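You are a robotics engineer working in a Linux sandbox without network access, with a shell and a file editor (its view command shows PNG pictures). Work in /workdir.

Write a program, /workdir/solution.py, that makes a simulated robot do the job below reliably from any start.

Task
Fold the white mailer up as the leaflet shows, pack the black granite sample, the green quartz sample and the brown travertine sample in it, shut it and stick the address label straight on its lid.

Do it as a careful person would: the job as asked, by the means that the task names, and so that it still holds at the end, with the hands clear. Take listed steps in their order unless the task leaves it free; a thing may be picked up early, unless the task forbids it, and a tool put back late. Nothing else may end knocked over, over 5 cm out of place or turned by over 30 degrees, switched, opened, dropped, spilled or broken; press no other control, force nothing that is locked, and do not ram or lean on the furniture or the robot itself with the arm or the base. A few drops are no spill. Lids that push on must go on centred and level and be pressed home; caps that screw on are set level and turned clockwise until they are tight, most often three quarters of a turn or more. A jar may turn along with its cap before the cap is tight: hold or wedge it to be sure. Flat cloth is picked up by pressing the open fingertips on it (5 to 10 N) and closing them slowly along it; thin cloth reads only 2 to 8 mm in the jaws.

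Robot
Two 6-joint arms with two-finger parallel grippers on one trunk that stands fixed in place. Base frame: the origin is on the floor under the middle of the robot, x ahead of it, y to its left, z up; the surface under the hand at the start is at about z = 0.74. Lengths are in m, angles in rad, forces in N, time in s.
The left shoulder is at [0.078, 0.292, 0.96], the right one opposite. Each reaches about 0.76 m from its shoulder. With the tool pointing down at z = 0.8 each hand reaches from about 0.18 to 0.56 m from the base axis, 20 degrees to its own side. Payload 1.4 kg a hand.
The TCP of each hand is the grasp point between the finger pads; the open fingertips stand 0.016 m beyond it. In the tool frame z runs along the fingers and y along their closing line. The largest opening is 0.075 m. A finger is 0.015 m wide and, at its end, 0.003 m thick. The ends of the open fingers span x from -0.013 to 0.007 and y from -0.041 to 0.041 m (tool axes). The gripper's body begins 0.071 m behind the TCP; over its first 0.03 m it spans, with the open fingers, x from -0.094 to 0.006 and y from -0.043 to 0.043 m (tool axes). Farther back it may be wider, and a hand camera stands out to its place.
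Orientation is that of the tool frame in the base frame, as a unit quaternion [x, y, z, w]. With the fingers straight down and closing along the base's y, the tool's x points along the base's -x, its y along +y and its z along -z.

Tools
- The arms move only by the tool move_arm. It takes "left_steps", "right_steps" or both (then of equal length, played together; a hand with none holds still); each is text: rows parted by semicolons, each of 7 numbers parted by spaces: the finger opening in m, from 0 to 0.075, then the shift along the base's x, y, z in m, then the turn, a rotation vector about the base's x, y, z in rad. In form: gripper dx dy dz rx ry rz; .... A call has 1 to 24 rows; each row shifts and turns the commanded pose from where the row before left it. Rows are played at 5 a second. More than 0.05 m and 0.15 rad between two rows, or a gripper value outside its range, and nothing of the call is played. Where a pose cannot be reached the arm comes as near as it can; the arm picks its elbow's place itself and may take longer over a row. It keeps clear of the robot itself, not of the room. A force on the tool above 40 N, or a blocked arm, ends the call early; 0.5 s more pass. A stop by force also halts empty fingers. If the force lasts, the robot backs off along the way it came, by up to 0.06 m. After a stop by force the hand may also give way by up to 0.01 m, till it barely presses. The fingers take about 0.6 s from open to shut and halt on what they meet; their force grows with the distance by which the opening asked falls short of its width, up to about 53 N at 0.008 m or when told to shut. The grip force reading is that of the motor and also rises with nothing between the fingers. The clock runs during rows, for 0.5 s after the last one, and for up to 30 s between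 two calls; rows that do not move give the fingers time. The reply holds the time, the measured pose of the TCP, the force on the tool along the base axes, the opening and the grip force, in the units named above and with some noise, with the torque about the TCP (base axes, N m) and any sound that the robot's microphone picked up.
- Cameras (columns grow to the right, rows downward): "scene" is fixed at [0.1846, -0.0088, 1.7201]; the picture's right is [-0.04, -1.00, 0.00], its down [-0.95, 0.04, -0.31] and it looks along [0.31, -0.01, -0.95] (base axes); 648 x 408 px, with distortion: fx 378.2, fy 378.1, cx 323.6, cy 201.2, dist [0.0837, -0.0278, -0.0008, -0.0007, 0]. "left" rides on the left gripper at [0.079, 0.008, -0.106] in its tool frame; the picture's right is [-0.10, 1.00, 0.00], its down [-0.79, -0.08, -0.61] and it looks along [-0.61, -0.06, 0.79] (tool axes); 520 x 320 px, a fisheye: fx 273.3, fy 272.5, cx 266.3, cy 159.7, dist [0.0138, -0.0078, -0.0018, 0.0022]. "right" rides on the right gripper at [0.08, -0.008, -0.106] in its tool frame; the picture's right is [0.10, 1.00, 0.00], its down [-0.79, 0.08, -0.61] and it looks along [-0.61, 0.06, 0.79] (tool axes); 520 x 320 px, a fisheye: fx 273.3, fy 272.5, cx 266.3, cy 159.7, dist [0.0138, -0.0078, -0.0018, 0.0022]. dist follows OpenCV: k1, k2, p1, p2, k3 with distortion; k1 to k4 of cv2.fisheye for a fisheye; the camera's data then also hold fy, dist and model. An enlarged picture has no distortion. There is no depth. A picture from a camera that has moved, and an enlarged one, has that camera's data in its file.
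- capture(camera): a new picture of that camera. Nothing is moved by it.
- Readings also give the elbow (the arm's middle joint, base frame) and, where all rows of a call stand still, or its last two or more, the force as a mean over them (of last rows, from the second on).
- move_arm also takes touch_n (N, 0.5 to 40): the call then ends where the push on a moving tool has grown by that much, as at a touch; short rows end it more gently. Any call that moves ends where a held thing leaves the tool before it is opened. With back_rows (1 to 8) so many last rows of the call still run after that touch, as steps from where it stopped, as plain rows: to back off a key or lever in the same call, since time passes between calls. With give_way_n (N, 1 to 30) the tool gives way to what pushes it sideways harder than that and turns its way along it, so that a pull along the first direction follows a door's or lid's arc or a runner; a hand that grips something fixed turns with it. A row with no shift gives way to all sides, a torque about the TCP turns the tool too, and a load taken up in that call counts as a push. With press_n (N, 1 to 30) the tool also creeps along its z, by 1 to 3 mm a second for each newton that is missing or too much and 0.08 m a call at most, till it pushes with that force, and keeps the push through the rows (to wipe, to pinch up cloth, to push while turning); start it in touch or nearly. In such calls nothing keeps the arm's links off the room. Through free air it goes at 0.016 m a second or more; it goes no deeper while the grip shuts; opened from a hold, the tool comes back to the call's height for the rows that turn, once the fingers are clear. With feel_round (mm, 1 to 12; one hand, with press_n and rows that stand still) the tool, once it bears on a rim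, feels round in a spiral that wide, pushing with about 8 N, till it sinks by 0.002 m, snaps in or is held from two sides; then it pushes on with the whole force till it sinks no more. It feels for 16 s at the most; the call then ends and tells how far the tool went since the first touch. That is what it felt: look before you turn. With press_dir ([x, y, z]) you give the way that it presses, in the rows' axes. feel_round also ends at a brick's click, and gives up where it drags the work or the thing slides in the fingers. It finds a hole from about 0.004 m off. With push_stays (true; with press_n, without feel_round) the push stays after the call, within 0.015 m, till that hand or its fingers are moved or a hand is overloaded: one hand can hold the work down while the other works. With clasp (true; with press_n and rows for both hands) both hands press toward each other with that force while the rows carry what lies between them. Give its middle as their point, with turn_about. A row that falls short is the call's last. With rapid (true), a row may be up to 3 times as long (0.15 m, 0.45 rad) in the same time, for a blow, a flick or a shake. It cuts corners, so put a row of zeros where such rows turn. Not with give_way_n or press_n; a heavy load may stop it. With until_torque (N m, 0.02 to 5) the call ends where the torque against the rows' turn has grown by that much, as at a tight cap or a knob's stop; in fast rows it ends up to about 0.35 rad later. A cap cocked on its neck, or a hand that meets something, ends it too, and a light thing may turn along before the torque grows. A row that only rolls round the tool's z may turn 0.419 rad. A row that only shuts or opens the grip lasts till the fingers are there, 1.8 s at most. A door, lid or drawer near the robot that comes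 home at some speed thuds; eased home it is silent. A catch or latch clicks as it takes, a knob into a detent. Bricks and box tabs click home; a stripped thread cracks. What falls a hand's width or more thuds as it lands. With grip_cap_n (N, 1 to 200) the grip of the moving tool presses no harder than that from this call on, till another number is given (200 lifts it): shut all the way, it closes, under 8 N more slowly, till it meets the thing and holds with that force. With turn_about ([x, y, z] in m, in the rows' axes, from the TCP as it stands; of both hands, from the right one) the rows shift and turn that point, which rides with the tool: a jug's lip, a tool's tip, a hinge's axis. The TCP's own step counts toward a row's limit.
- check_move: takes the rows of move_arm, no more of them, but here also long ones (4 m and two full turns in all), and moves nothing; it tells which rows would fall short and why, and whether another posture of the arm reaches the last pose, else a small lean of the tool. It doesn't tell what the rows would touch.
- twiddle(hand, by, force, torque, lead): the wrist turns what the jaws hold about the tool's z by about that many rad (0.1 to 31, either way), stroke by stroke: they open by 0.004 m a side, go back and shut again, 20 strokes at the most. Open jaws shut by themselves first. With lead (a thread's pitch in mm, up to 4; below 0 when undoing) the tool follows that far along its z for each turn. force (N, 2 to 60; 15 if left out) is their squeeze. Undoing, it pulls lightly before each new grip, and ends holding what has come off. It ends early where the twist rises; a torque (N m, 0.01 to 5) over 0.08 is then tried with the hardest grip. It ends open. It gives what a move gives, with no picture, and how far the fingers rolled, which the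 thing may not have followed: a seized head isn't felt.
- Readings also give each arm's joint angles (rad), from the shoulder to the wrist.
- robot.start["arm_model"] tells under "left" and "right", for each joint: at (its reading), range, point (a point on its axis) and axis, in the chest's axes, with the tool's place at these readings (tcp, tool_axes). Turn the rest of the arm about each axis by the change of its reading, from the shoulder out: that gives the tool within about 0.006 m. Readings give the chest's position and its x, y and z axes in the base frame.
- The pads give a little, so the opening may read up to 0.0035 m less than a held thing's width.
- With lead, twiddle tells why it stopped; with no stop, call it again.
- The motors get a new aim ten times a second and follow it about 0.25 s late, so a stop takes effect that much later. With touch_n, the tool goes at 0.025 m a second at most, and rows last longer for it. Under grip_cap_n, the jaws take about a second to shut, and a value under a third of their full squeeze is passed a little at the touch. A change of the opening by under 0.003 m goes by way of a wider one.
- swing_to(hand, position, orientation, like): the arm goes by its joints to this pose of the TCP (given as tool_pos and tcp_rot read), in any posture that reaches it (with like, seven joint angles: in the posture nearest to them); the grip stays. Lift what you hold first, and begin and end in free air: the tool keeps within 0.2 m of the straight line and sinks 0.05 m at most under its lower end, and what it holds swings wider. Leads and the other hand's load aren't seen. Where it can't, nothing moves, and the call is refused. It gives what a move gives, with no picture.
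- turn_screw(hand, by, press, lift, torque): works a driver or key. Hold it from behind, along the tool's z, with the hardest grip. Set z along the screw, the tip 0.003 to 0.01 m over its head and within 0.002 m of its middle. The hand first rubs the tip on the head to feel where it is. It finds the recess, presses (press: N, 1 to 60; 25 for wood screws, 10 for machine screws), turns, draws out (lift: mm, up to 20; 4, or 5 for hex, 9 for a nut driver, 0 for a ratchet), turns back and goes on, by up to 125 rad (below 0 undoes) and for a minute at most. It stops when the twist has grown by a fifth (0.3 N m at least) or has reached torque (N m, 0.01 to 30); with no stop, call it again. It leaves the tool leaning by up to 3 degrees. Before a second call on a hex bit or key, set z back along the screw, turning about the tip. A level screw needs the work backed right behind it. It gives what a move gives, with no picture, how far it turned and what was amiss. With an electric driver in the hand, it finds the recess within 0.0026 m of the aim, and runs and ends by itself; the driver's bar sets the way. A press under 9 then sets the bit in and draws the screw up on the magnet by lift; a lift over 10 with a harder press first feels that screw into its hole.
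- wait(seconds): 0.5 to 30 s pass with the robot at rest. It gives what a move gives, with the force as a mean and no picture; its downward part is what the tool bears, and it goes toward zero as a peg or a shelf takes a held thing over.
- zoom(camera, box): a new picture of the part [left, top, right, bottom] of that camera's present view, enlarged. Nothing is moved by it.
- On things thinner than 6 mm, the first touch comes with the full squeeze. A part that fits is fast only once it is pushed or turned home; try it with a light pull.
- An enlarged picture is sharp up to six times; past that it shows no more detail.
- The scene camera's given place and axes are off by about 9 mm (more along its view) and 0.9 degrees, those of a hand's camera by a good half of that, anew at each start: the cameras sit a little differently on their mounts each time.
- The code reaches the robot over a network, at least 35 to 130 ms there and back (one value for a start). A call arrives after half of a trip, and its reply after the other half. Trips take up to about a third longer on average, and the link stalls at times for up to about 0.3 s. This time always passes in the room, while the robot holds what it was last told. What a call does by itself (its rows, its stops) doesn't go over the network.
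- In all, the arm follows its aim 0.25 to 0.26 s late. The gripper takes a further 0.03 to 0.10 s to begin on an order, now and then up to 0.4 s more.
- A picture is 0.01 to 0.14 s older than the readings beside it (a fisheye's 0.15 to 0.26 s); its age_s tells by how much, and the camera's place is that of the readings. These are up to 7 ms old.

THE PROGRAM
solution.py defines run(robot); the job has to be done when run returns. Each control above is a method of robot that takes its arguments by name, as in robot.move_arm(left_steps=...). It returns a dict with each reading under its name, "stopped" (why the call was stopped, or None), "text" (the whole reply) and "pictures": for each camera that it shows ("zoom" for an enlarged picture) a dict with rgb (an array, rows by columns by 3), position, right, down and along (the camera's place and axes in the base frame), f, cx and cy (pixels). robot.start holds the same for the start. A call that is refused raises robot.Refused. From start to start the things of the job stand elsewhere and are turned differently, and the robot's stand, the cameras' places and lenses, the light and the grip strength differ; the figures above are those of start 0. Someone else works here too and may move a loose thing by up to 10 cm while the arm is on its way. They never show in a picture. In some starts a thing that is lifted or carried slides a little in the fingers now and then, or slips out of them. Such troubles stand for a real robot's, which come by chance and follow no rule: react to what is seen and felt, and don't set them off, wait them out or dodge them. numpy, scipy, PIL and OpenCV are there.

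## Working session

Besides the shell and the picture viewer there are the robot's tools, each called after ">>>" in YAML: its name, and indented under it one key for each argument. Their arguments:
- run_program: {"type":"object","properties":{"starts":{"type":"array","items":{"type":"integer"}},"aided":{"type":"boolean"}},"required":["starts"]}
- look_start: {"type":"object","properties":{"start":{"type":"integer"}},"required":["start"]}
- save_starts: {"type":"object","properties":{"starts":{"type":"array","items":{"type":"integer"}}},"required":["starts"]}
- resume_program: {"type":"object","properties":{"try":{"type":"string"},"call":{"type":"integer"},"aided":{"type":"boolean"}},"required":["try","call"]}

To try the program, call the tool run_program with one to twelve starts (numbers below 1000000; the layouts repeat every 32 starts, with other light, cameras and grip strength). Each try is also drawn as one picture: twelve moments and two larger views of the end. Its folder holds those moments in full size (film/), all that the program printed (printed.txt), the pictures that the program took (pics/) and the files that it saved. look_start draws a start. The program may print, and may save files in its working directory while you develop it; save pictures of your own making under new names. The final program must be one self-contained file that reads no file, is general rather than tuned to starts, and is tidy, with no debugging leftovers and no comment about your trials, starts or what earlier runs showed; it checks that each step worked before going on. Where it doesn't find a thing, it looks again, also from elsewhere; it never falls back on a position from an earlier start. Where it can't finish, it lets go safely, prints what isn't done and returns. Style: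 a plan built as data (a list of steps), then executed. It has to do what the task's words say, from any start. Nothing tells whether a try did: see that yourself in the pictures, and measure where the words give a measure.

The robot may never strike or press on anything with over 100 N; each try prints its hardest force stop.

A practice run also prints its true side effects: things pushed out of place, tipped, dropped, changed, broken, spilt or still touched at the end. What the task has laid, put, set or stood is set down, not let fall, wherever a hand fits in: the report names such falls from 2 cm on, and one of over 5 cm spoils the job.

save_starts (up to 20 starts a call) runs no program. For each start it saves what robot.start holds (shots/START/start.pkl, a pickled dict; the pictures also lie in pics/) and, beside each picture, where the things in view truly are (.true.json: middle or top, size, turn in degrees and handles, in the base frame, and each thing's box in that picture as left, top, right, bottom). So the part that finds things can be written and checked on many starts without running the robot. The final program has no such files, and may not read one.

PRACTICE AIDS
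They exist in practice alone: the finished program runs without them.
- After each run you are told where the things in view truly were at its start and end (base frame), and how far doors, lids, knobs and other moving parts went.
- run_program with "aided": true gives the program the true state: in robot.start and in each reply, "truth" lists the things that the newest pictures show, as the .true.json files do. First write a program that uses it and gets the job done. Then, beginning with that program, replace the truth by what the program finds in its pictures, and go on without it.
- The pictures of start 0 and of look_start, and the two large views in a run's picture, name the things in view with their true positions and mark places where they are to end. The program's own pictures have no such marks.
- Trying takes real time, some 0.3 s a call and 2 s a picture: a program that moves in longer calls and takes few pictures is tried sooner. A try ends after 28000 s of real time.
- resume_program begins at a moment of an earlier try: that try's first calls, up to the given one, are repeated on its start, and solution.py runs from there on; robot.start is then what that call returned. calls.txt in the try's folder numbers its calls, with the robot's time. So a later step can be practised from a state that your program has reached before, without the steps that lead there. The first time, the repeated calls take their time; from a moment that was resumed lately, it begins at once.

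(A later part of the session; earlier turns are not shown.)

```bash
cd /workdir; cat src/d_things.py src/e_ways.py
```

```text
# ---------------------------------------------------------------- the other things on the table

STONES = ("black granite sample", "green quartz sample", "brown travertine sample")
STONE, FEEDER, LABEL = (45, 60, 16), (68, 101, 60), (56, 80, 0)
FEEDER_BEHIND = 36


def corners(T, size):
    return apply(T, [(u, v, z) for u, v in rectangle(*size[:2]) for z in (0, size[2])])


def largest(mask):
    parts = ndimage.label(mask)[0]
    return parts == 1 + np.argmax(np.bincount(parts.ravel(), minlength=2)[1:])


class Table:
    """The table's extent and what stands on it: the leaflet, the feeder with its label and the samples."""

    def __init__(self, eyes):
        self.eyes = eyes
        self.stones = {}
        picture = eyes.take()
        view = TopView(picture, (550, 0, TABLE), 560, 3)
        yellow = (view.rgb[..., 1] - view.rgb[..., 2]) * view.known
        middle = np.abs(view.points - view.middle).max(-1) < 280
        wood = ndimage.binary_opening(yellow > 0.65 * np.percentile(yellow[middle], 96), iterations=2)
        wood &= largest(wood | view.cover(eyes.box.faces(), 25))
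        rows, columns = (np.flatnonzero(wood.sum(axis) > 25)[[0, -1]] for axis in (1, 0))
        self.low, self.high = view.points[rows, columns, :2]
        self.wood = np.median(self._colour(view.rgb[wood]), 0)
        white = (view.white > 0) & view.known & ~view.cover(eyes.box.faces(), 20) & (view.points[..., 0] > self.high[0] - 330)
        board = view.points[largest(ndimage.binary_opening(ndimage.binary_closing(white, iterations=2), iterations=4))]
        board = board if len(board) else np.array([(self.high[0], 0, TABLE)])
        foot = np.unique(np.round(board[board[:, 0] < board[:, 0].min() + 70] / 14), axis=0) * 14
        self.leaflet = np.vstack([foot + (z / 5, 0, z) for z in np.arange(0, 260, 20)])
        self.label = self.feeder = None
        self.see_label(picture)

    @staticmethod
    def _colour(rgb):
        red, green, blue = np.moveaxis(np.log(rgb + 12), -1, 0)
        return np.stack([(green - red) / 0.16, (blue - red) / 0.3, red / 0.7], -1)

    def room(self, points):
        """How far points lie within the table's edges."""
        return np.minimum(points[..., :2] - self.low, self.high - points[..., :2]).min(-1)

    def points(self, without=()):
        stones = [block_points(pose, STONE) for name, pose in self.stones.items() if name not in without]
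        feeder = [] if self.feeder is None else [block_points(self.feeder, FEEDER)]
        label = [] if self.label is None or "label" in without else [block_points(self.label, LABEL)]
        return np.vstack([self.leaflet, *stones, *feeder, *label])

    def _label_near(self, pose):
        """The pose of the label on its feeder near a pose, how clear it is, and how much of that place is in view."""
        def rims(at):
            label = view.cover([corners(at, LABEL)])
            within = label & ~view.cover([corners(at, (LABEL[0] - 5, LABEL[1] - 5, 0))])
            around = view.cover([corners(at, LABEL)], 4) & ~label
            return [within / within.sum() - around / around.sum()]

        view = TopView(self.eyes.take(around=corners(pose, (110, 130, 0))), pose[:3, 3], 75, 0.6)
        return *view.find([view.white], rims, yaw_of(pose) + np.arange(-9, 10), pose[2, 3]), view.known[view.cover([corners(pose, LABEL)])].mean()

    def see_label(self, picture=None):
        """Looks for the label on its feeder, with y toward the feeder's far end; True if it is there."""
        def patterns(at):
            label = [corners(at, LABEL)]
            feeder = view.cover([corners(at @ shift(0, FEEDER_BEHIND, 0), (*FEEDER[:2], 0))]) & ~view.cover(label)
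            return view.pattern(label, 8), feeder / feeder.sum()

        height = TABLE + FEEDER[2]
        view = TopView(picture or self.eyes.take(), (550, 0, height), 480, 3)
        on_table = self.room(view.points) > -40
        pose, score = view.find([view.white * on_table, (view.light < 105) & on_table], patterns, np.arange(0, 360, 8), height)
        if score > 1.5:
            self.label = self._label_near(pose)[0]
            self.feeder = self.label @ shift(0, FEEDER_BEHIND, -FEEDER[2])
        return score > 1.5

    def label_gone(self):
        """Whether the label is seen to be no longer where it was."""
        pose, score, in_view = self._label_near(self.label)
        return in_view > 0.6 and (score < 0.6 or np.abs(between(pose, self.label)).max() > 6)

    def label_turn(self, pose):
        """How far the label is turned from a pose, by its lines of print; None if no print is seen."""
        picture = self.eyes.take(around=corners(pose, (110, 130, 0)))
        spots, angles, contrasts = np.mgrid[-24:24:0.5, -10:38:0.4, :1].transpose(1, 2, 3, 0)[:, :, 0], np.arange(-30, 30, 0.5), []
        for angle in angles:
            lines = picture.sample(picture.layers[..., 1], picture.pixels(apply(pose @ turn(UP, angle, (0, -27, 0)), spots))).mean(0)
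            contrasts.append(np.std(ndimage.gaussian_filter1d(lines, 1.5, order=1)))
        return angles[np.argmax(contrasts)] if max(contrasts) > max(0.012, 1.7 * np.median(contrasts)) else None

    def _strange(self, view, taken=()):
        """Positive where the table does not look like wood and zero where it is hidden; also the wood's colour and where it is open."""
        others = self.eyes.box.faces() + [self.leaflet] + ([] if self.feeder is None else [corners(self.feeder, FEEDER)])
        others += [corners(pose, STONE) for pose in taken] + ([] if self.label is None else [corners(self.label, LABEL)])
        bare, colour = (self.room(view.points) > 2) & ~view.cover(others, 4), self._colour(view.rgb)
        near_wood = bare & view.known & (np.linalg.norm(colour - self.wood, axis=-1) < 1.3)
        wood = np.median(colour[near_wood], 0) if near_wood.sum() > 200 else self.wood
        return np.clip(np.linalg.norm(colour - wood, axis=-1) * 2 - 1.7, -1, 1) * bare, wood, ~view.cover(others, 2)

    def _stone_near(self, picture, pose, taken, grain):
        """The pose of the sample near a pose, apart from those that are taken, how clear it is, and its colour."""
        def patterns(at):
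            shape = [corners(at, STONE)]
            return [view.cover(shape) / view.cover(shape).sum() / 2] + view.outline(shape)

        view = TopView(picture, (*pose[:2, 3], TABLE + STONE[2]), 62, grain)
        strange, wood, free = self._strange(view, taken)
        pose, score = view.find([strange, *edge_ways(self._colour(view.rgb), 0.08 * grain) * free], patterns, np.arange(0, 180, 3), TABLE)
        return pose, score, np.median(self._colour(view.rgb[view.cover([corners(pose, STONE)])]) - wood, 0)

    def find_stones(self, wanted):
        """Looks all over the table for these samples; True if each was found."""
        picture = self.eyes.take()
        view = TopView(picture, (500, 0, TABLE + STONE[2]), 480, 3)
        odd, found = (self._strange(view)[0] > 0) & view.known, []
        for _ in range(12):
            depth = ndimage.distance_transform_edt(odd) * view.grain
            if depth.max() < 10:
                break
            spot = view.points.reshape(-1, 3)[depth.argmax()]
            one = self._stone_near(picture, shift(spot), [other[0] for other in found], 1.2)
            odd &= np.linalg.norm(view.points - spot, axis=-1) > 20
            if one[1] > 0.7:
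                odd &= ~view.cover([corners(one[0], STONE)], 5)
                found.append(one)
        found = sorted(found, key=lambda one: -one[1])[:len(wanted)]
        marks = {STONES[1]: lambda one: 2 * one[2][0] - one[2][1], STONES[2]: lambda one: -one[2][1], STONES[0]: lambda one: one[2][1]}
        if len(found) < len(wanted):
            return False
        for name in (name for name in marks if name in wanted):
            self.stones[name] = found.pop(np.argmax([marks[name](one) for one in found]))[0]
        return True

    def see_stone(self, name, camera):
        """Looks closely at where a sample should be; True if it is there, or nearly."""
        pose = self.stones[name]
        picture = self.eyes.take(camera, corners(pose, (120, 130, 16)) if camera == "scene" else None)
        pose, score, _ = self._stone_near(picture, pose, [self.stones[other] for other in self.stones if other != name], 1)
        if score > 0.7:
            self.stones[name] = lying(*pose[:2, 3], yaw_of(self.stones[name]) + wrap(yaw_of(pose) - yaw_of(self.stones[name]), 180), TABLE)
        return score > 0.7


# ---------------------------------------------------------------- the hands' ways
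# Each is given for the right hand on a mailer at the origin; `placed` carries it over to either hand.

FLAT = Mailer(np.eye(4))
CHAIN = ("outer", "top", "inner")
CHAIN_END = 237.3
SCOOP_GAP = 60
WEIGHT, CREASE_STIFFNESS = 0.75, 570


def up(height, T):
    return shift(0, 0, height) @ T


def behind(distance, T):
    return T @ shift(0, 0, -distance)


def facing(box, hand):
    """The mailer at the origin, mirrored for the left hand, so that the hand's own side is the right one."""
    def other_side(name):
        first = name.split()[0]
        return name.replace(first, OTHER[first]) if hand == L and first in SIDE else name

    return Mailer(np.eye(4), {other_side(name): angle for name, angle in box.angles.items()})


def placed(box, hand, poses):
    return box.pose @ sided(hand, np.array(poses))


def sliding(x, keys, rows):
    """The row for x, between rows that hold at the keys."""
    return [np.interp(x, keys, column) for column in zip(*rows)]


def scoop(inward, height, lean=6, skew=-11, swing=16, corner=-6):
    """The outer finger at the end of the flat side chain: it drags the edge up, then wriggles under it."""
    return (shift(CHAIN_END - inward, -5, height - CARD / 2) @ turn(EY, lean) @ turn(UP, swing) @ turn(EX, skew)
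            @ frame((0, 0, 0), -UP, -EX) @ shift(-corner, SCOOP_GAP / 2, 0))


SCOOP_UP = [scoop(19, -2), scoop(22, 26)]
SCOOP_UNDER = [scoop(22, 26, 7, 30, 16), scoop(22, 26, 7, 30, -14), scoop(22, 28, 25, 0, -12, 6), scoop(23, 29, 45, 0, 0, 6)]
SCOOP_GRIP = [scoop(25, 26, 64, 0, 0, 6), scoop(45, 18, 64, 0, 0, 6)]


def chain_grip(bend=1.0):
    return FLAT.bent({"right outer": 8 * bend, "right top": 9 * bend, "right inner": 9 * bend}).grip("right inner", 194, 0, 180, 1)


def chain_push(angle):
    """The outer finger behind the side chain as it stands at an angle."""
    lean, = sliding(angle, (30, 60, 102), [(50,), (40,), (10,)])
    at = (86 + 118 * np.cos(np.radians(angle)), -15, 118 * np.sin(np.radians(angle)))
    return tool(at, lean, -min(28, angle / 2), 0) @ shift(0, SCOOP_GAP / 2, 0)


EAR_LEANS = {"front": ((32, -12, -60), (25, 0, -60), (22, 18, -60)), "back": ((45, 0, -20), (38, -12, -40), (30, -25, -60))}


def ear_push(box, end, angle, behind=5):
    """A fingertip low on the back of an ear, whose wall gives a little while the ear is pushed."""
    ear, wall = "right %s ear" % end, box.angles[end]
    given = min(wall + 12, max(wall, 93))
    bent = box.bent({ear: angle, end: np.interp(angle, (0, 20, 60, 100), (wall, given, given, wall))})
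    low, high = (bent.point(ear, 116, v if end == "back" else -v, -behind) for v in (57, 100))
    return tool(low + (high - low) * max((15 - low[2]) / (high[2] - low[2]), 0.26), *sliding(angle, (0, 75, 150), EAR_LEANS[end]))


def brace(wall, u=83, rise=0):
    """The jaws round both ears of a side, with the palm's edge on the front one."""
    at = FLAT.bent({"front": wall, "right front ear": 90}).point("right front ear", 92, -125.5)
    return tool((u, at[1], at[2] + rise), 0, -45, 0) @ shift(-6, 0, 84)


def ear_grip(wall, ear=94):
    at = FLAT.bent({"back": wall, "right back ear": ear}).point("right back ear", 106, 101)
    return tool(at, 0, max(-50, -50 + (92 - wall) * 0.9), 0)


def ears_spread(angle):
    """The fingers pushing both ears in like swinging doors, and their gap."""
    sine, cosine = np.sin(np.radians(angle - 90)), np.cos(np.radians(angle - 90))
    return tool((80 - 40 * sine + 7 * cosine, 0, 42), 42, -10, 90), np.clip(2 * (54 - 40 * cosine - 6 * sine), 28, WIDE)


def roll(u, height, lean, gap=WIDE):
    """The inner finger on the side chain, which it lays over the ears and curls down inside."""
    return tool((u, -5, height), lean, -25, 0) @ shift(0, -gap / 2, 0)


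ROLL_OVER = [roll(200, 85, 30), roll(125, 122, 25), roll(88, 132, 20), roll(55, 125, 20), roll(33, 106, 20), roll(22, 80, 20)]
ROLL_OUTSIDE = ROLL_OVER[0] @ shift(0, -30, 0)
CURL_GAPS = (75, 58, 44, 32, 24)
ROLL_DOWN = [roll(78 + 57 * np.cos(np.radians(angle)), 79 + 57 * np.sin(np.radians(angle)), lean, gap)
             for angle, lean, gap in zip((200, 220, 235, 248, 254), (12, 5, 0, 0, 0), CURL_GAPS)]
SIDE_SEAT, SIDE_GRIP = tool((80, 6, 25), 0, -32, 0), tool((80, -12, 45), 0, -32, 0)
BASE_HOLDS = [tool((u, v, CARD / 2), out, ahead, spin) for u, v in ((15, 0), (35, 0), (30, -10))
              for out in (15, 25, 35) for ahead in (-25, -12, 0) for spin in (30, 50, 70, 90)]


def stone_grip(lean=30, short=3):
    """The jaws across a sample whose foot is at the origin."""
    return tool((0, -short, 0), 0, -lean, 0)


def flap_grip(box, angle):
    return box.bent({"lid": 0, "flap": angle}).grip("flap", 42, 268, 215, 1)


def wing_grip(box, wing, lid, slant):
    return box.bent({"right wing": wing, "lid": lid}).grip("right wing", 116.3, 204.5, 180 + slant, 1)


def lid_push(box, lid, behind=6):
    at = box.bent({"lid": lid}).point("lid", 0, np.interp(lid, (40, 62), (214.5, 202.5)), -behind)
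    return tool(at, 45, -12, 0)


def flap_fold(box, lid, flap):
    """The fingers' flank on the flap's end; a push there does not close the lid."""
    along, tilt = sliding(flap, (50, 80, 96, 116), ((19, 5), (19, 5), (17, 12), (15, 30)))
    at = box.bent({"lid": lid, "flap": flap}).point("flap", 2, 301, -2)
    return tool(at - along * np.roll(heading(45 + tilt), 1), 10, -tilt, 0) @ shift(6, 0, 0)


def flap_push(box, lid, flap, behind=3):
    """A fingertip on the back of the creased flap."""
    at = box.bent({"lid": lid, "flap": flap}).point("flap", 2, 278, -behind)
    return tool(at, 14, -np.interp(lid + flap, (105, 157, 175), (22, 44, 50)), 0)


def label_pinch(height, pitch, flip, slant=0, along=-27):
    """The jaws above and below the near end of a label whose middle is at the origin."""
    return shift(0, along, height) @ turn(UP, slant) @ frame((0, 0, 0), EY - UP * np.tan(np.radians(pitch)), flip * UP)


ON_LID = shift(18, 0, 74)


def dab(u, v):
    return tool((u, v, 0), 25, 0, 90)


def carried(hand, poses):
    """The carrying hand's poses for poses of an unbent mailer in the room, given for the right hand."""
    mirror = np.diag([1, SIDE[hand], 1, 1.0]) @ np.array(poses) @ np.diag([SIDE[hand], 1, 1, 1.0])
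    return mirror @ sided(hand, chain_grip(0))


def hanging(box, hand, grip, give=1):
    """The mailer as it hangs from a hand on its side chain, whose creases give under its weight."""
    def held(box):
        return box.at(grip @ inverse(sided(hand, facing(box, hand).grip("right inner", 194, 0, 180, 1))))

    weight = WEIGHT / len(box.points())
    for _ in range(4):
        box, angles = held(box), {}
        for crease in (hand + " " + name for name in CHAIN):
            levers = box.points([name for name in PANELS if hangs_on(name, crease)]) - box.point(crease, *PANELS[crease][1])
            moment = weight * np.cross(levers.sum(0), UP) @ box.pose[:3, 1] * -SIDE[hand]
            angles[crease] = give * np.degrees(moment / CREASE_STIFFNESS)
        box = box.bent(angles)
    return held(box)


def twist(share):
    """How the mailer is tipped back in the air while the other hand folds its front wall."""
    return posed(*sliding(share, (0, 0.25, 0.5, 0.75, 1), ((456, 1, 1020, -140, -18, -6), (441, 25, 1028, -131, 1, -2),
                 (422, 43, 1021, -121, 20, -1), (409, 51, 1001, -112, 40, -4), (411, 50, 977, -103, 59, -10))))


def front_grip(box):
    return box.grip("front", 50, -96, 90, -1)


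def toppled(ahead, height, yaw, slope, pitch):
    """The base tipped forward about the back wall's crease, while the lid bears on the table."""
    return lying(ahead, 0, yaw, TABLE + height) @ turn(EY, -slope) @ turn(EX, pitch) @ shift(0, -54, 0)


TOPPLE = [toppled(*row) for row in ((50, 270, -94, 20, -45), (35, 170, -91, 16, -50), (10, 100, -89, 12, -58), (0, 70, -87, 10, -75),
                                    (0, 55, -86, 8, -95), (0, 45, -86, 8, -115), (0, 45, -86, 8, -135), (0, 45, -86, 8, -145))]
RIGHTING = [toppled(*row) for row in ((0, 50, -86, 8, -115), (0, 60, -86, 10, -90), (0, 110, -88, 14, -70), (20, 200, -94, 18, -40))]
```

```bash
cd /workdir; cat src/f_job.py src/g_places.py
```

```text
# ---------------------------------------------------------------- what all steps use

REST = {hand: frame((280, -440 * side, 920), -UP, EY) for hand, side in SIDE.items()}
NOTHING = np.array([[2000.0, 0, 0]])


def require(condition, what):
    if not condition:
        raise Trouble(what)


class Job:
    """The arms, the eyes, what is known of the table and the places chosen for the work."""

    def __init__(self, robot):
        self.arms = Arms(robot)
        self.eyes = Eyes(robot, self.arms)
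        self.table = None
        self.places = {}
        self.carrier = self.tucker = R
        self.holder = (None, None)
        self.slide, self.stuck, self.moves = [], [], []
        self.locked, self.packed = [], []
        self.put_down, self.bending, self.pinch = None, {}, None

    @property
    def box(self):
        return self.eyes.box

    def on(self, hand, poses):
        return placed(self.box, hand, poses)

    def seen_by(self, hand):
        return facing(self.box, hand)

    def things(self, without=()):
        return np.vstack([self.box.points(without), self.table.points(without)]) if self.table else NOTHING

    def travel(self, hand, T, gap=None, without=(), bulk=0):
        self.arms.travel(hand, T, self.things(without), gap, bulk)

    def rest(self, *hands):
        for hand in hands:
            if hand == self.holder[0]:
                self.release()
            if np.abs(between(self.arms.pose(hand), REST[hand])).max() > 25:
                self.travel(hand, REST[hand])

    def look(self, *hands, **doubts):
        """Finds the mailer again; a hand that holds it off its middle tilts it a little."""
        doubts = {"tilt": 2 if self.holder[1] == "side" else 0.3, "least": 0.32 if self.holder[0] else 0.38, **doubts}
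        require(self.eyes.look(*hands, **doubts), "the mailer is not in sight")

    def approach(self, hand, T, gap, without=(), bulk=0, **doubts):
        """Takes a hand to a pose that is given for the mailer, and makes sure from there that the mailer has stayed."""
        for _ in range(4):
            goal = self.on(hand, T)
            self.travel(hand, goal, gap, without, bulk)
            self.look(hand, **doubts)
            if np.abs(between(goal, self.on(hand, T))).max() < 15:
                return self.arms.settle({hand: within_reach(hand, self.on(hand, T))})
        raise Trouble("the mailer does not stay in place")

    def check_bend(self, *hands, **doubts):
        """Looks how far the creases that were being bent have stayed bent."""
        self.eyes.expect(self.bending, or_as_before=True)
        self.bending = {}
        self.look(*hands, **doubts)

    def release(self):
        """Takes off the hand that holds the mailer down."""
        (hand, hold), self.holder = self.holder, (None, None)
        if hold == "base":
            self.arms.lift(hand, 100)
        elif hold:
            self.arms.jaws(hand, 34)
            self.arms.go(hand, behind(30, self.arms.aim[hand]), up(70, behind(45, self.arms.aim[hand])))


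def withdraw(job, hand):
    """Lets a hand go of whatever it is on, by the freest way."""
    arms = job.arms
    arms.unload(hand)
    room = Room(job.things(), arms.balls(OTHER[hand]))
    if room.clearance(arms.balls(hand)).min() > 12:
        return
    if arms.gap[hand] < 15 and arms.opening(hand) > 1:
        arms.jaws(hand, min(WIDE, arms.opening(hand) + 14))
    ways = np.array([[up(share * high, behind(share * back, arms.aim[hand])) for share in (0.25, 0.5, 1)]
                     for back, high in ((70, 5), (50, 35), (25, 60), (0, 75))])
    free = np.sort(room.clearance(balls_at(hand, joints_for(hand, ways)[0], arms.gap[hand])), -1)[..., :4].mean((1, 2))
    arms.go(hand, ways[np.argmax(free + np.minimum(arms.spare(hand, ways).min(1), 0)), -1], step=15)


def recover(job):
    """Sets down what is carried, takes both hands off and looks at the mailer anew."""
    put_down, job.put_down = job.put_down, None
    steps = [put_down] if put_down and job.arms.carrying and job.arms.opening(job.arms.carrying) > 1 else []
    job.arms.carrying = None
    order = [OTHER[job.holder[0]], job.holder[0]] if job.holder[0] else [L, R]
    job.holder = (None, None)
    steps += [lambda hand=hand: withdraw(job, hand) for hand in order] + [lambda hand=hand: job.rest(hand) for hand in order + order]
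    job.eyes.expect(job.bending, or_as_before=True)
    job.bending = {}
    for step in steps + [lambda: job.look(slide=15, creep=5)]:
        try:
            step()
        except (Trouble, job.arms.robot.Refused):
            pass


def viewpoints(job, hand):
    """Varied poses of a hand from which its camera sees much of the mailer."""
    rng, points, room = np.random.default_rng(1), job.box.points()[::8], Room(job.things())
    middle = Mailer(lying(*np.clip(points.mean(0)[:2] - (50, 0), (340, -70), (430, 70)), -90))
    poses = placed(middle, hand, [tool(row[:3], *row[3:]) for row in rng.uniform((-60, -100, 90, -10, -65, -80), (160, 120, 190, 65, 15, 110), (600, 6))])
    q, spare = joints_for(hand, poses)
    sights = np.array([apply(inverse(T @ job.eyes.mount[hand]), points) for T in poses])
    share = np.mean((np.abs(sights[..., 0]) < sights[..., 2]) & (np.abs(sights[..., 1] / sights[..., 2] + 0.15) < 0.45), 1)
    good = np.flatnonzero((spare > 7) & (share > 0.35) & (room.clearance(balls_at(hand, q, WIDE)).min(1) > 35))
    require(len(good) > 7, "the %s camera has no view of the mailer" % hand)
    chosen = [good[np.argmax(share[good])]]
    while len(chosen) < 7:
        chosen.append(good[np.linalg.norm(q[good, None] - q[chosen], axis=2).min(1).argmax()])
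    for i in range(1, len(chosen)):
        chosen[i:] = sorted(chosen[i:], key=lambda k: np.linalg.norm(q[k] - q[chosen[i - 1]]))
    return poses[chosen]


def find_stones(job):
    """Looks all over the table for the samples, if need be with the hands farther aside."""
    wanted = [name for name in STONES if name not in job.packed]
    if not job.table.find_stones(wanted):
        for hand, side in SIDE.items():
            job.travel(hand, shift(-60, -85 * side, 30) @ REST[hand], 0)
        require(job.table.find_stones(wanted), "a sample is not in sight")


def survey(job):
    """Finds the mailer and the other things."""
    job.rest(L, R)
    if job.table is None:
        job.eyes.search()
    job.look(creep=0)
    job.table = Table(job.eyes)
    require(job.table.label is not None, "the label is not in sight")
    find_stones(job)


def align(job, hand):
    """Learns by its camera where a hand truly is."""
    pictures = []
    for T in viewpoints(job, hand):
        job.travel(hand, T, WIDE)
        if job.eyes.look(hand, slide=4, creep=0):
            pictures += job.eyes.pictures
    job.rest(hand)
    require(len(pictures) > 4, "the %s camera does not show the mailer" % hand)
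    job.eyes.learn_fingertips(hand, pictures)


# ---------------------------------------------------------------- where to work

STANDING = {"front": 77, "back": 60}
BOXED = FLAT.bent({**{name: 90 for name in CREASES if "wing" not in name}, "lid": 0, "flap": 0})
WING_SLANTS = (56, 42)


def grid(xs, ys, yaws, z=TABLE + CARD / 2):
    return np.array([lying(x, y, yaw, z) for x in xs for y in ys for yaw in yaws])


def moved(places, points):
    return points @ np.swapaxes(places[:, :3, :3], 1, 2) + places[:, None, :3, 3]


def apart(A, B):
    """How far a mailer has to go from one pose to another."""
    return np.linalg.norm((A - B)[..., :2, 3], axis=-1) + 170 * np.linalg.norm((A - B)[..., :2, 0], axis=-1)


def over_stones(balls, radii, middles):
    """The free space between balls and samples that lie at these spots."""
    low = (balls[..., 2] - radii < TABLE + STONE[2] + 25).reshape(-1, len(radii)).any(0)
    balls, radii = balls[..., None, low, :], radii[low]
    beside = np.linalg.norm(balls[..., :2] - middles[:, None], axis=-1) - np.hypot(*STONE[:2]) / 2
    return (np.hypot(np.maximum(beside, 0), np.maximum(balls[..., 2] - TABLE - STONE[2], 0)) - radii).min(-1, initial=99)


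class Work:
    """A piece of work at the origin: points that the card sweeps, points that need the table, and poses of the hands.

    The side chains that a finger has to get under should not end right at the table's edge.
    """

    def __init__(self, card, feet, ways, scooped=()):
        self.card, self.feet, self.ways = card, np.array(feet, float), [(hand, np.array(poses)) for hand, poses in ways]
        self.ends = np.array([(SIDE[hand] * CHAIN_END, 0, 0) for hand in scooped]).reshape(-1, 3)

    def sweep(self, places):
        """The balls that cover the card and the arms at these places, and their radii."""
        arms = [balls_at(hand, joints_for(hand, places[:, None] @ poses)[0], SCOOP_GAP).reshape(len(places), -1, 3) for hand, poses in self.ways]
        return (np.concatenate([moved(places, self.card)] + arms, 1),
                np.r_[np.zeros(len(self.card)), np.tile(RADII, sum(len(poses) for _, poses in self.ways))])

    def ease(self, job, places, care=1):
        """How well the work fits at these places; samples that are in its way count against it."""
        spare = np.min([job.arms.spare(hand, places[:, None] @ poses).min(1) for hand, poses in self.ways], 0)
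        ease = np.minimum(spare, job.table.room(moved(places, self.feet)).min(1) / 2)
        ease = np.minimum(ease, 4 + np.abs(job.table.room(moved(places, self.ends)) - 10).min(1, initial=99) / 6)
        tree = cKDTree(job.table.points(without=STONES))
        stones = np.array([pose[:2, 3] for pose in job.table.stones.values()]).reshape(-1, 2)
        in_way = np.full(len(places), 99.0)
        for part in np.array_split(np.flatnonzero(ease > min(ease.max(), 8) - 8), 1 + len(places) // 40):
            if len(part):
                balls, radii = self.sweep(places[part])
                free = np.minimum(tree.query(balls, distance_upper_bound=80)[0] - 6, before_chest(balls, radii)) - radii
                ease[part] = np.min([ease[part], 0.8 * free.min(1), 2 * free.min(1) + 6], 0)
                free = over_stones(balls, radii, stones)
                in_way[part] = 1.2 * (free < 10).sum(1) + np.maximum(4 - free, 0) @ [name in job.stuck for name in job.table.stones]
        return np.minimum(ease, 8) + np.minimum(ease, 20) / 5 - care * in_way

    def best(self, job, places, costs=0):
        scores = self.ease(job, places) - costs
        return places[scores.argmax()], scores.max()


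def piled(box, heights, step=5):
    return np.vstack([box.points()[::step] + UP * height for height in heights])


def taking_up(hand):
    poses = [scoop(-14, 60), scoop(-14, 0), *SCOOP_UP, *SCOOP_UNDER, *SCOOP_GRIP, chain_grip(), up(130, chain_grip()), up(270, chain_grip())]
    return Work(piled(FLAT, (0, 60), 3), [(-40 * SIDE[hand], 20, 0), (130 * SIDE[hand], 20, 0)], [(hand, sided(hand, np.array(poses)))], [hand])


def twisting(hand):
    shares, other = np.linspace(0, 1, 5), OTHER[hand]
    grips = carried(hand, [twist(share) for share in shares])
    boxes = [hanging(FLAT.bent({"front": 135 * share}), hand, grip) for share, grip in zip(shares, grips)]
    fronts = [placed(box, other, front_grip(facing(box, other))) for box in boxes]
    return Work(np.vstack([box.points()[::5] for box in boxes]), [(500, 0, 0)], [(hand, grips), (other, [behind(70, fronts[0])] + fronts)])


def toppling(hand):
    def bearing(pose):
        pitch, height = np.degrees(np.arctan2(-pose[2, 1], pose[2, 2])), apply(pose, (0, 54, 0))[2] - TABLE
        return Mailer(pose, {"front": 77, "back": max(0, pitch - np.degrees(np.arcsin(min(height / 247, 1))))}).points()[::4]

    card = [bearing(pose) * (1, SIDE[hand], 1) for pose in TOPPLE[1:] + RIGHTING]
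    card += [hanging(FLAT.bent({"front": 77}), hand, grip).points()[::4] for grip in carried(hand, [TOPPLE[0], RIGHTING[-1]])]
    return Work(np.vstack(card), [(x, y, 0) for x in (150, 250) for y in (-60, 60)], [(hand, carried(hand, TOPPLE + RIGHTING))])


def folding_sides(carrier):
    box = FLAT.bent(STANDING)
    both = [ear_push(box, end, angle) for end in EAR_LEANS for angle in (0, 75, 145)] + [ear_push(box, end, 0, 28) for end in EAR_LEANS]
    both += [scoop(-14, 0), *SCOOP_UNDER, chain_push(30), chain_push(90), behind(70, ROLL_OUTSIDE), ROLL_OUTSIDE, *ROLL_OVER[1::2], SIDE_SEAT]
    own = {R: [ear_grip(60), ear_grip(97)], L: [brace(73), brace(93), ears_spread(50)[0], ears_spread(160)[0]]}
    own[carrier] += [chain_grip(), behind(55, chain_grip())]
    return Work(piled(box, (0, 60), 3), along_outline(rectangle(150, 80), 200), [(hand, sided(hand, np.array(both + own[hand]))) for hand in SIDE], SIDE)


def shutting(tucker):
    own = {tucker: [flap_grip(BOXED, 0), flap_grip(BOXED, 66), flap_push(BOXED, 64, 112)], OTHER[tucker]: [lid_push(BOXED, 38), lid_push(BOXED, 90)]}
    for hand, slant in zip(own, WING_SLANTS):
        own[hand] += [wing_grip(BOXED, wing, lid, slant) for wing, lid in ((0, 0), (94, 0), (94, 40))]
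    return Work(BOXED.points()[::3], along_outline(rectangle(150, 80), 200), [(hand, sided(hand, np.array(poses))) for hand, poses in own.items()])


def shutting_place(tucker):
    return lying(425, -72 * SIDE[tucker], -90)


def slide_way(job, goal):
    """Poses through which the flat blank slides to a goal clear of the feeder and the leaflet, with the points that it sweeps."""
    start, tree, rim = job.box.pose, cKDTree(job.table.points(without=STONES)), FLAT.points()[::3]
    wanted = min(18, tree.query(moved(np.array([start, goal]), rim))[0].min() - 4)
    vias = np.r_[[goal], grid(np.arange(300, 481, 30), np.arange(-90, 151, 30), [yaw_of(blend(start, goal, share)) for share in (0, 0.5, 1)])]
    vias = vias[tree.query(moved(vias, rim), distance_upper_bound=20)[0].min(1) > wanted]
    for via in vias[np.argsort(apart(start, vias) + 1.1 * apart(vias, goal))[:30]]:
        steps = [blend(a, b, share) for a, b in ((start, via), (via, goal)) for share in np.linspace(0, 1, 2 + int(apart(a, b) / 20))]
        swept = moved(np.array(steps), rim).reshape(-1, 3)
        if tree.query(swept, distance_upper_bound=20)[0].min() > wanted:
            return [via, goal], swept
    return None, None


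def best_places(job):
    """The least ease of the work, the hand that carries the blank, the way it is slid, the places, and balls that cover all of it."""
    options = []
    for hand in SIDE:
        starts = np.r_[[job.box.pose], grid(np.r_[330:371:10, 390:471:20], np.arange(-90, 151, 30), np.arange(-114, -71, 6))]
        far = apart(starts, job.box.pose)
        scores = taking_up(hand).ease(job, starts) - np.where(far > 1, 3 + far / 100, 0)
        for i in np.argsort(-scores)[:8]:
            slide, swept = slide_way(job, starts[i]) if i else ([], NOTHING)
            if slide is not None:
                break
        else:
            continue
        sides = grid(np.arange(345, 451, 15), np.arange(-150, 211, 15), (-100, -95, -90, -85, -80))
        drift = np.min([apart(sides, shift(-15, 0, 0) @ shutting_place(tucker)) for tucker in SIDE], 0)
        works = {"start": (taking_up(hand), starts[i], scores[i])}
        for name, work, places, costs in (
                ("twist", twisting(hand), grid((20, 0, -20, -40), (0, -40, 40), [0], 30), 0),
                ("topple", toppling(hand), grid(np.arange(310, 441, 15), SIDE[hand] * np.arange(-60, 91, 15), SIDE[hand] * np.arange(-20, 6, 4), 0), 0),
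                ("sides", folding_sides(hand), sides, drift / 60)):
            works[name] = (work, *work.best(job, places, costs))
        scores = [score for _, _, score in works.values()]
        options.append((min(scores) + np.mean(scores), hand, slide, swept, works))
    require(options, "there is no room to work in")
    _, hand, slide, swept, works = max(options, key=lambda option: option[0])
    sweeps = [work.sweep(place[None]) for work, place, _ in works.values()] + [(swept[None], np.zeros(len(swept)))]
    needed = np.concatenate([balls[0] for balls, _ in sweeps]), np.concatenate([radii for _, radii in sweeps])
    ease = min(work.ease(job, place[None], 0)[0] for work, place, _ in works.values())
    return ease, hand, slide, {name: place for name, (_, place, _) in works.items()}, needed
```

```bash
cd /workdir; cat src/h_stones.py src/y_plan.py; cat dev/h.py
```

```text
# ---------------------------------------------------------------- moving the samples

PACKING = [(hand, 30, 3) for hand in SIDE]
ANY_WAY = [(hand, *lean) for hand in SIDE for lean in ((30, 3), (15, 2), (0, 0), (-15, 0), (40, 5), (46, 10), (50, 14))]


def raised(points):
    return points[points[:, 2] > TABLE + 2 * CARD]


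def over(poses):
    return up(50, behind(25, poses))


def grip_ease(job, box, hand, name, poses, gap):
    """How well a hand can come down to these poses at a sample, beside a mailer."""
    poses, room = np.array([poses, over(poses)]), Room(raised(np.vstack([box.points(), job.table.points([name])])), floor=0)
    return np.minimum(job.arms.spare(hand, poses), 4 + room.clearance(balls_at(hand, joints_for(hand, poses)[0], gap)).min(-1)).min(0)


def stone_hold(job, name, ways, box=None):
    """The best of some ways (hand, lean, shortfall) to grip a sample: its ease, the hand, the turn from the sample, the grip and the width."""
    options = []
    for hand in sorted({way[0] for way in ways}):
        grips = [(yaw + skew, stone_grip(lean, short), STONE[yaw // 90 % 2], (abs(lean - 30) + abs(skew) / 2) / 10) for yaw in (0, 90, 180, 270)
                 for one, lean, short in ways if one == hand for skew in ((0, -9, 9, -18, 18) if lean > 45 else (0,))]
        poses = np.array([job.table.stones[name] @ turn(UP, yaw) @ grip for yaw, grip, _, _ in grips])
        options += [(min(ease, 9) + ease / 50 - (width - STONE[0]) / 5 - cost, ease, hand, yaw, grip, width)
                    for ease, (yaw, grip, width, cost) in zip(grip_ease(job, box or job.box, hand, name, poses, 72), grips)]
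    return max(options, key=lambda option: option[0])[1:]


def find_stone(job, name):
    """Makes sure where a sample lies, if need be by looking all over the table."""
    if not job.table.see_stone(name, "scene"):
        job.rest(L, R)
        job.look()
        find_stones(job)


def pick_stone(job, name, ways):
    """Lifts a sample; returns the hand, the turn from the sample, the grip and the width."""
    arms, stones = job.arms, job.table.stones
    for _ in range(4):
        ease, hand, yaw, grip, width = stone_hold(job, name, ways)
        require(ease > -5, "the %s cannot be gripped" % name)
        before = stones[name]
        job.rest(OTHER[hand])
        job.travel(hand, over(before @ turn(UP, yaw) @ grip), min(WIDE, width + 25))
        if not job.table.see_stone(name, hand):
            job.rest(hand)
            find_stone(job, name)
        elif apart(stones[name], before) < 45:
            break
    else:
        raise Trouble("the %s does not stay in place" % name)
    T = stones[name] @ turn(UP, yaw) @ grip
    for aside in (0, 5, -5):
        arms.go(hand, up(28, T @ shift(0, aside, 0)))
        arms.settle({hand: up(24, T @ shift(0, aside, 0))})
        arms.touch(hand, 32, 6)
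        if (arms.pose(hand) - T)[2, 3] < STONE[2] - 3:
            break
    else:
        raise Trouble("a finger comes down on the %s" % name)
    arms.lift(hand, 2)
    arms.grip(hand, width - 5, width + 4, "the " + name)
    arms.carrying, job.put_down = hand, lambda: (job.travel(hand, over(T), without=[name]), set_stone(job, hand, T, width))
    arms.go(hand, up(25, arms.aim[hand]), within_reach(hand, over(arms.aim[hand])))
    return hand, yaw, grip, width


def set_stone(job, hand, T, width):
    """Lowers the sample from above a pose till it bears on something, and lets go."""
    arms = job.arms
    above = arms.aim[hand]
    if arms.go(hand, up(18, T), touch_n=12):
        arms.go(hand, above)
        raise Trouble("the sample has met something on its way down")
    arms.settle({hand: up(16, T)})
    require(arms.touch(hand, 45, 6), "the sample does not come to rest")
    arms.carrying = None
    arms.jaws(hand, min(WIDE, width + 11))
    arms.go(hand, up(24, arms.aim[hand]), above)


def daring(way):
    return max(way[2] / 5, (way[1] - 30) / 2.5)


def parking(job, name, needed=(NOTHING, np.zeros(1))):
    """Where a sample would be clear of the balls that the work needs, and easy to take again.

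    Returns how good that is, the way to grip it, the spot for that grip and the sample's pose there.
    """
    spots = np.mgrid[215:680:12, -460:480:12].reshape(2, -1).T
    spots = spots[job.table.room(spots) > 30]
    spots = spots[cKDTree(job.things(without=[name])[:, :2]).query(spots)[0] > 50]
    free = np.concatenate([over_stones(*needed, part) for part in np.array_split(spots, 40)])
    merit = np.minimum(np.min([free - 2, free / 2 + 2, job.table.room(spots) / 2 - 13], 0), 11)
    far = np.linalg.norm(spots - job.table.stones[name][:2, 3], axis=1)
    options = [(-99, None, None, job.table.stones[name])]
    for way in ANY_WAY:
        ease, hand, yaw, grip, width = stone_hold(job, name, [way])
        if ease > -5:
            poses = np.array([lying(*spot, np.degrees(np.arctan2(*(spot - SHOULDER[hand][:2])[::-1])) - 90, TABLE) for spot in spots])
            now = np.minimum(ease, grip_ease(job, job.box, hand, name, poses @ grip, 72))
            later = grip_ease(job, BOXED.at(job.places["sides"]), hand, name, poses @ stone_grip(), 72)
            scores = np.min([now, later, merit], 0) + 5 * np.minimum(now, 0) - far / 200 - daring(way) - (width - STONE[0]) / 5
            options.append((scores.max(), way, poses[scores.argmax()], poses[scores.argmax()] @ turn(UP, -yaw)))
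    return max(options, key=lambda option: option[0])


def park_stone(job, name, way, spot, _):
    hand, yaw, grip, width = pick_stone(job, name, [way])
    job.travel(hand, over(spot @ grip), without=[name], bulk=25)
    set_stone(job, hand, spot @ grip, width)
    job.table.stones[name] = spot @ turn(UP, -yaw)


def clearing(job, needed):
    """The moves for samples that lie in the way of the folding, or that the folded mailer would stand before.

    A sample that is hard to grip may go by way of a handier spot.  Also tells how far each is still in the way.
    """
    moves, stones, now = [], job.table.stones, dict(job.table.stones)
    for name in 2 * sorted(STONES, key=lambda name: -stone_hold(job, name, PACKING)[0]):
        free = over_stones(*needed, now[name][None, :2, 3])[0]
        if stones[name] is now[name] and (free < 4 or stone_hold(job, name, ANY_WAY, BOXED.at(job.places["sides"]))[0] < 3):
            steps = [parking(job, name, needed)]
            if free < 4 and steps[0][0] < 4:
                first = parking(job, name)
                stones[name] = first[-1]
                steps = max(steps, [first, parking(job, name, needed)], key=lambda way: min(step[0] for step in way) - 3 * len(way))
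            good = all(way and score + daring(way) > min(0, free / 2) + 1 for score, way, _, _ in steps)
            moves += [(name, *step[1:]) for step in steps if good]
            stones[name] = steps[-1][-1] if good else now[name]
    job.table.stones = now
    return moves, {name: max(0, 2 - over_stones(*needed, pose[None, :2, 3])[0]) for name, pose in stones.items()}


def choose_places(job):
    """Settles the places for the work, round those samples that cannot be laid elsewhere."""
    job.stuck, options = [], []
    for _ in range(3):
        ease, job.carrier, job.slide, job.places, needed = best_places(job)
        job.moves, in_way = clearing(job, needed)
        options.append((min(ease, 4) - sum(in_way.values()), job.carrier, job.slide, job.places, job.moves))
        worst = max(in_way, key=in_way.get)
        if not in_way[worst] or worst in job.stuck:
            break
        job.stuck.append(worst)
    _, job.carrier, job.slide, job.places, job.moves = max(options, key=lambda option: option[0])


def clear_stones(job):
    for move in job.moves:
        park_stone(job, *move)


def make_way(job, name):
    """Moves the box if it stands before a sample."""
    tree = cKDTree(job.table.points())
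    places = [place for place in grid((390, 425), np.arange(-120, 121, 30), [-90]) if tree.query(BOXED.at(place).points())[0].min() > 35]
    scores = [min(stone_hold(job, name, ANY_WAY, BOXED.at(place))[0], 8) - apart(place, job.box.pose) / 100 for place in places]
    if scores and max(scores) > stone_hold(job, name, ANY_WAY)[0] + 1:
        move_box(job, places[np.argmax(scores)])


def pack_stone(job, name):
    """Lays a sample in the middle of the mailer, on those that are in it already."""
    job.release()
    job.places["sides"] = job.box.pose
    find_stone(job, name)
    if stone_hold(job, name, ANY_WAY)[0] < 0:
        make_way(job, name)
    ease = stone_hold(job, name, PACKING)[0]
    if ease < 3:
        score, *move = parking(job, name)
        if score > np.clip(8 * ease, -90, 0):
            park_stone(job, name, *move)
    hand, _, grip, width = pick_stone(job, name, PACKING)
    level = CARD / 2 + STONE[2] * len(job.packed)
    job.approach(hand, shift(0, -8, 115) @ grip, 0, without=[name], bulk=22)
    set_stone(job, hand, job.on(hand, shift(0, 2, level) @ grip), width)
    job.packed.append(name)
    del job.table.stones[name]


# ---------------------------------------------------------------- the plan

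# Each step: what it does, how often it is tried, and its actions with their arguments.
PLAN = [
    ("find the things on the table", 3, [(survey,)]),
    ("align the left hand", 2, [(align, L)]),
    ("align the right hand", 2, [(align, R)]),
    ("fold the front and the back wall up", 6, [(survey,), (choose_places,), (clear_stones,), (slide_blank,), (fold_ends,)]),
    ("fold the ears in", 4, [(fold_ear, hand, end) for hand in (L, R) for end in ("front", "back")]),
    ("fold the right side over its ears", 4, [(raise_side, R), (lock_side, R)]),
    ("fold the left side over its ears", 4, [(spread_ears, L), (raise_side, L), (lock_side, L)]),
    *[("pack the " + name, 4, [(pack_stone, name)]) for name in STONES],
    ("shut the lid", 4, [(place_box,), (crease_flap,), (start_wings,), (steady_lid,), (fold_flap,), (tuck_flap,), (press_lid,)]),
    ("stick the label on", 4, [(take_label,), (lay_label,), (smooth_label,)]),
]


def attempt(job, what, tries, actions):
    """Runs a step, and after any trouble lets go, looks again and starts it over."""
    for _ in range(tries):
        try:
            for action, *arguments in actions:
                action(job, *arguments)
            return True
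        except (Trouble, job.arms.robot.Refused) as trouble:
            print("Trouble with the step '%s': %s" % (what, trouble))
            recover(job)
    return False


def run(robot):
    job = Job(robot)
    for number, step in enumerate(PLAN):
        if not attempt(job, *step):
            print("Not done: " + "; ".join(what for what, _, _ in PLAN[number:]))
            return
    print("The mailer is folded, packed, shut and labelled.")
import sys; sys.path.insert(0,'/workdir/dev')
from n import *
import n as N, os, traceback
class Counted:
    def __init__(s,r): s.r=r; s.n=0; s.start=r.start; s.Refused=r.Refused; s.T=Truth(); s.M=None; s.t=r.start.get('time_s',0)
    def __getattr__(s,name):
        f=getattr(s.r,name)
        def call(**k):
            s.n+=1; out=f(**k); s.t=out.get('time_s',s.t)
            if out.get('truth'):
                try: s.M=s.T(out)
                except Exception: pass
            return out
        return call
G={}
def log(*x): print('[%d %.0fs]'%(G['r'].n,G['r'].t),*x)
T0=time.time()
def angs(M,seen=None): return ' '.join('%s=%.0f%s'%(sh(k),v,'' if seen is None or k in seen else '?') for k,v in M.angles.items() if abs(v)>1.5)
def truth(tag=''):
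    r=G['r']
    if r.M is not None: log('  T',tag,f1(r.M.pose[:3,3]),f1(euler(r.M.pose)),angs(r.M,r.T.seen))
def hand(h,tag=''):
    a=G['job'].arms; P=a.pose(h); log('  ',tag,h[0].upper(),f1(P[:3,3]),'d',f1(between(a.aim[h],P)),'F',f1(a.force(h)),'g%.1f'%a.opening(h))
_look=Eyes.look
def look(s,*hands,**k):
    t0=time.process_time(); pre=dict(box=s.box,errors=s.errors.copy(),doubt=s.doubt.astype(np.float32),changed=dict(s.changed),mount=s.mount,hands=hands,k=k,balls={h:s.arms.balls(h) for h in SIDE},n0=G['r'].n)
    ok=_look(s,*hands,**k); r=G['r']; B=s.box
    if r.M is not None and B.angles['front']>20: pickle.dump({**pre,'n':r.n,'M':r.M,'seen':r.T.seen,'got':B},open('looks.pkl','ab'))
    if r.M is not None:
        bad=' '.join('%s:%+.0f%s'%(sh(c),B.angles[c]-r.M.angles[c],'' if c in r.T.seen else '?') for c in CREASES if abs(B.angles[c]-r.M.angles[c])>(1.5 if c in ENDS else 4.5))
        log('look',''.join(h[0] for h in hands),'%.2f'%s.support,'' if ok else 'FAILED',f1([*r.M.pose[:2,3],yaw_of(r.M.pose)]),angs(r.M),'| err',f1(between(r.M.pose,B.pose)[[0,1,5]]),bad,'%.1fs'%(time.process_time()-t0))
    else: log('look',''.join(h[0] for h in hands),'%.2f'%s.support,'' if ok else 'FAILED',f1([*B.pose[:2,3],yaw_of(B.pose)]),angs(B))
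    return ok
Eyes.look=look
_la=Eyes.look_aloft
def la(s,g,h):
    B=_la(s,g,h); M=G['r'].M
    if M is not None: p=lambda b:b.point('front',-50*SIDE[h]*-1,-96); log('aloft %.2f'%s.support,'model err',f1(p(g[0])-p(M)),'seen err',f1(p(B)-p(M)),f1(between(M.pose,B.pose)[3:]))
    return B
Eyes.look_aloft=la
_see=Table.see_stone
def see(s,name,cam):
    ok=_see(s,name,cam); t=G['r'].T.things.get(name); P=s.stones[name]
    log('stone',name[:5],cam,ok,f1(P[:2,3]),'' if t is None else 'err'+f1([*(P[:2,3]-1000*np.array(t['centre'][:2])),wrap(yaw_of(P)-t['yaw'],180)])); return ok
Table.see_stone=see
_lt=Table.label_turn
def lt(s,P):
    a=_lt(s,P); t=G['r'].T.things.get('address label')
    log('label turn',a,'' if t is None else 'true %.1f tilt %s at %s'%(wrap(t['yaw']-yaw_of(P),180),t.get('tilt'),f1(apply(inverse(P),1000*np.array(t['centre']))))); return a
Table.label_turn=lt
_ln=Table._label_near
def ln(s,P):
    o=_ln(s,P); t=G['r'].T.things.get('address label')
    log('label %.2f %.2f'%o[1:],f1([*o[0][:2,3],yaw_of(o[0])]),'' if t is None else 'err'+f1([*(o[0][:2,3]-1000*np.array(t['centre'][:2])),wrap(yaw_of(o[0])-t['yaw'],180)])); return o
Table._label_near=ln
_cp=N.choose_places
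def choose_places(job):
    _cp(job); t=job.table; log('table',f1(t.low),f1(t.high),'leaflet',int(t.leaflet[:,0].min()),'carrier',job.carrier,'stuck',job.stuck,'slide',len(job.slide),*['%s%s'%(n,f1([*p[:2,3],yaw_of(p)])) for n,p in job.places.items()],*['%s>%s%d%s'%(m[0][:2],m[1][0][0],m[1][1],f1(m[2][:2,3])) for m in job.moves])
PLAN[3][2][1]=(choose_places,)
def trace():
    _move=Arms.move
    def move(s,paths,*x,**k):
        try: return _move(s,paths,*x,**k)
        finally:
            if 'heard' in s.reply['text']: log('   ',re.search('heard.*',s.reply['text'])[0][:60])
            if G.get('trace'):
                for h in paths: hand(h)
                truth()
    Arms.move=move
trace()
def save(job,r,i):
    job.arms.wait(0.5); keep=(job.arms.robot,job.eyes.robot,job.eyes.pictures); job.put_down=None; job.arms.robot=job.eyes.robot=None; job.eyes.pictures=[]
    rep=job.arms.reply; key=[rep['time_s'],*rep['left_tool_pos'],*rep['right_tool_pos']]
    pickle.dump(dict(job=job,n=r.n,i=i,T=r.T,M=r.M),open('ck_%03d.pkl'%i,'wb')); open('keys.txt','a').write(json.dumps([i,r.n,key])+'\n')
    job.arms.robot,job.eyes.robot,job.eyes.pictures=keep
def load(r):
    s=r.start; key=np.array([s['time_s'],*s['left_tool_pos'],*s['right_tool_pos']]); best=(1e9,)
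    for f in glob.glob('/workdir/runs/*/keys.txt'):
        for l in open(f):
            i,n,k=json.loads(l); d=np.abs((np.array(k)-key)*[.01,1,1,1,1,1,1]).sum()
            if d<best[0]: best=(d,os.path.dirname(f)+'/ck_%03d.pkl'%i)
    print('resume',best); c=pickle.load(open(best[1],'rb')); job=c['job']; job.arms.robot=job.eyes.robot=r; job.arms.reply=s; r.n=c['n']; r.T=c['T']; r.M=c['M']
    return job,c['i']
def runner(plan,upto=None,tries=9,traced=range(3,99)):
    def run(robot):
        sys.stdout=open('log.txt','w',buffering=1); r=Counted(robot); G['r']=r; first=0
        if r.t>0.2: job,first=load(r)
        else:
            job=Job(r)
            if 'truth' in r.start: r.M=r.T(r.start)
        G['job']=job; k=0
        for a,v in (('stuck',[]),('moves',[])): job.__dict__.setdefault(a,v)
        for i,(what,n,actions) in list(enumerate(plan))[:upto]:
            G['trace']=i in traced; n=min(n,tries)
            for t in range(n):
                try:
                    for j,(action,*args) in enumerate(actions):
                        if t==0 and i*10+j<first: continue
                        if i>2 and t==0 and i*10+j>first and action.__name__ not in ('choose_places','clear_stones','slide_blank'): save(job,r,i*10+j); log('ck',i*10+j)
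                        log('==',i*10+j,action.__name__,*args,'cpu%.0f wall%.0f'%(time.process_time(),time.time()-T0)); action(job,*args)
                    break
                except Exception as e:
                    log('TROUBLE',str(e)[:110],*[ '%s:%d'%(f.name,f.lineno) for f in traceback.extract_tb(e.__traceback__)[1:]]); hand(L); hand(R); truth()
                    for l in job.arms.reply['text'].split('\n'):
                        if 'reach' in l: print(l[:300])
                    r.capture(camera='scene')
                    if not isinstance(e,(Trouble,r.Refused)) or t==n-1: return
                    recover(job)
        log('DONE'); truth()
        for n,t in r.T.things.items():
            if ('sample' in n or n=='address label') and 'goal' not in n and r.M is not None: log(n,f1(apply(inverse(r.M.pose),1000*np.array(t['centre']))),wrap(t['yaw']-yaw_of(r.M.pose),90))
    return run
```

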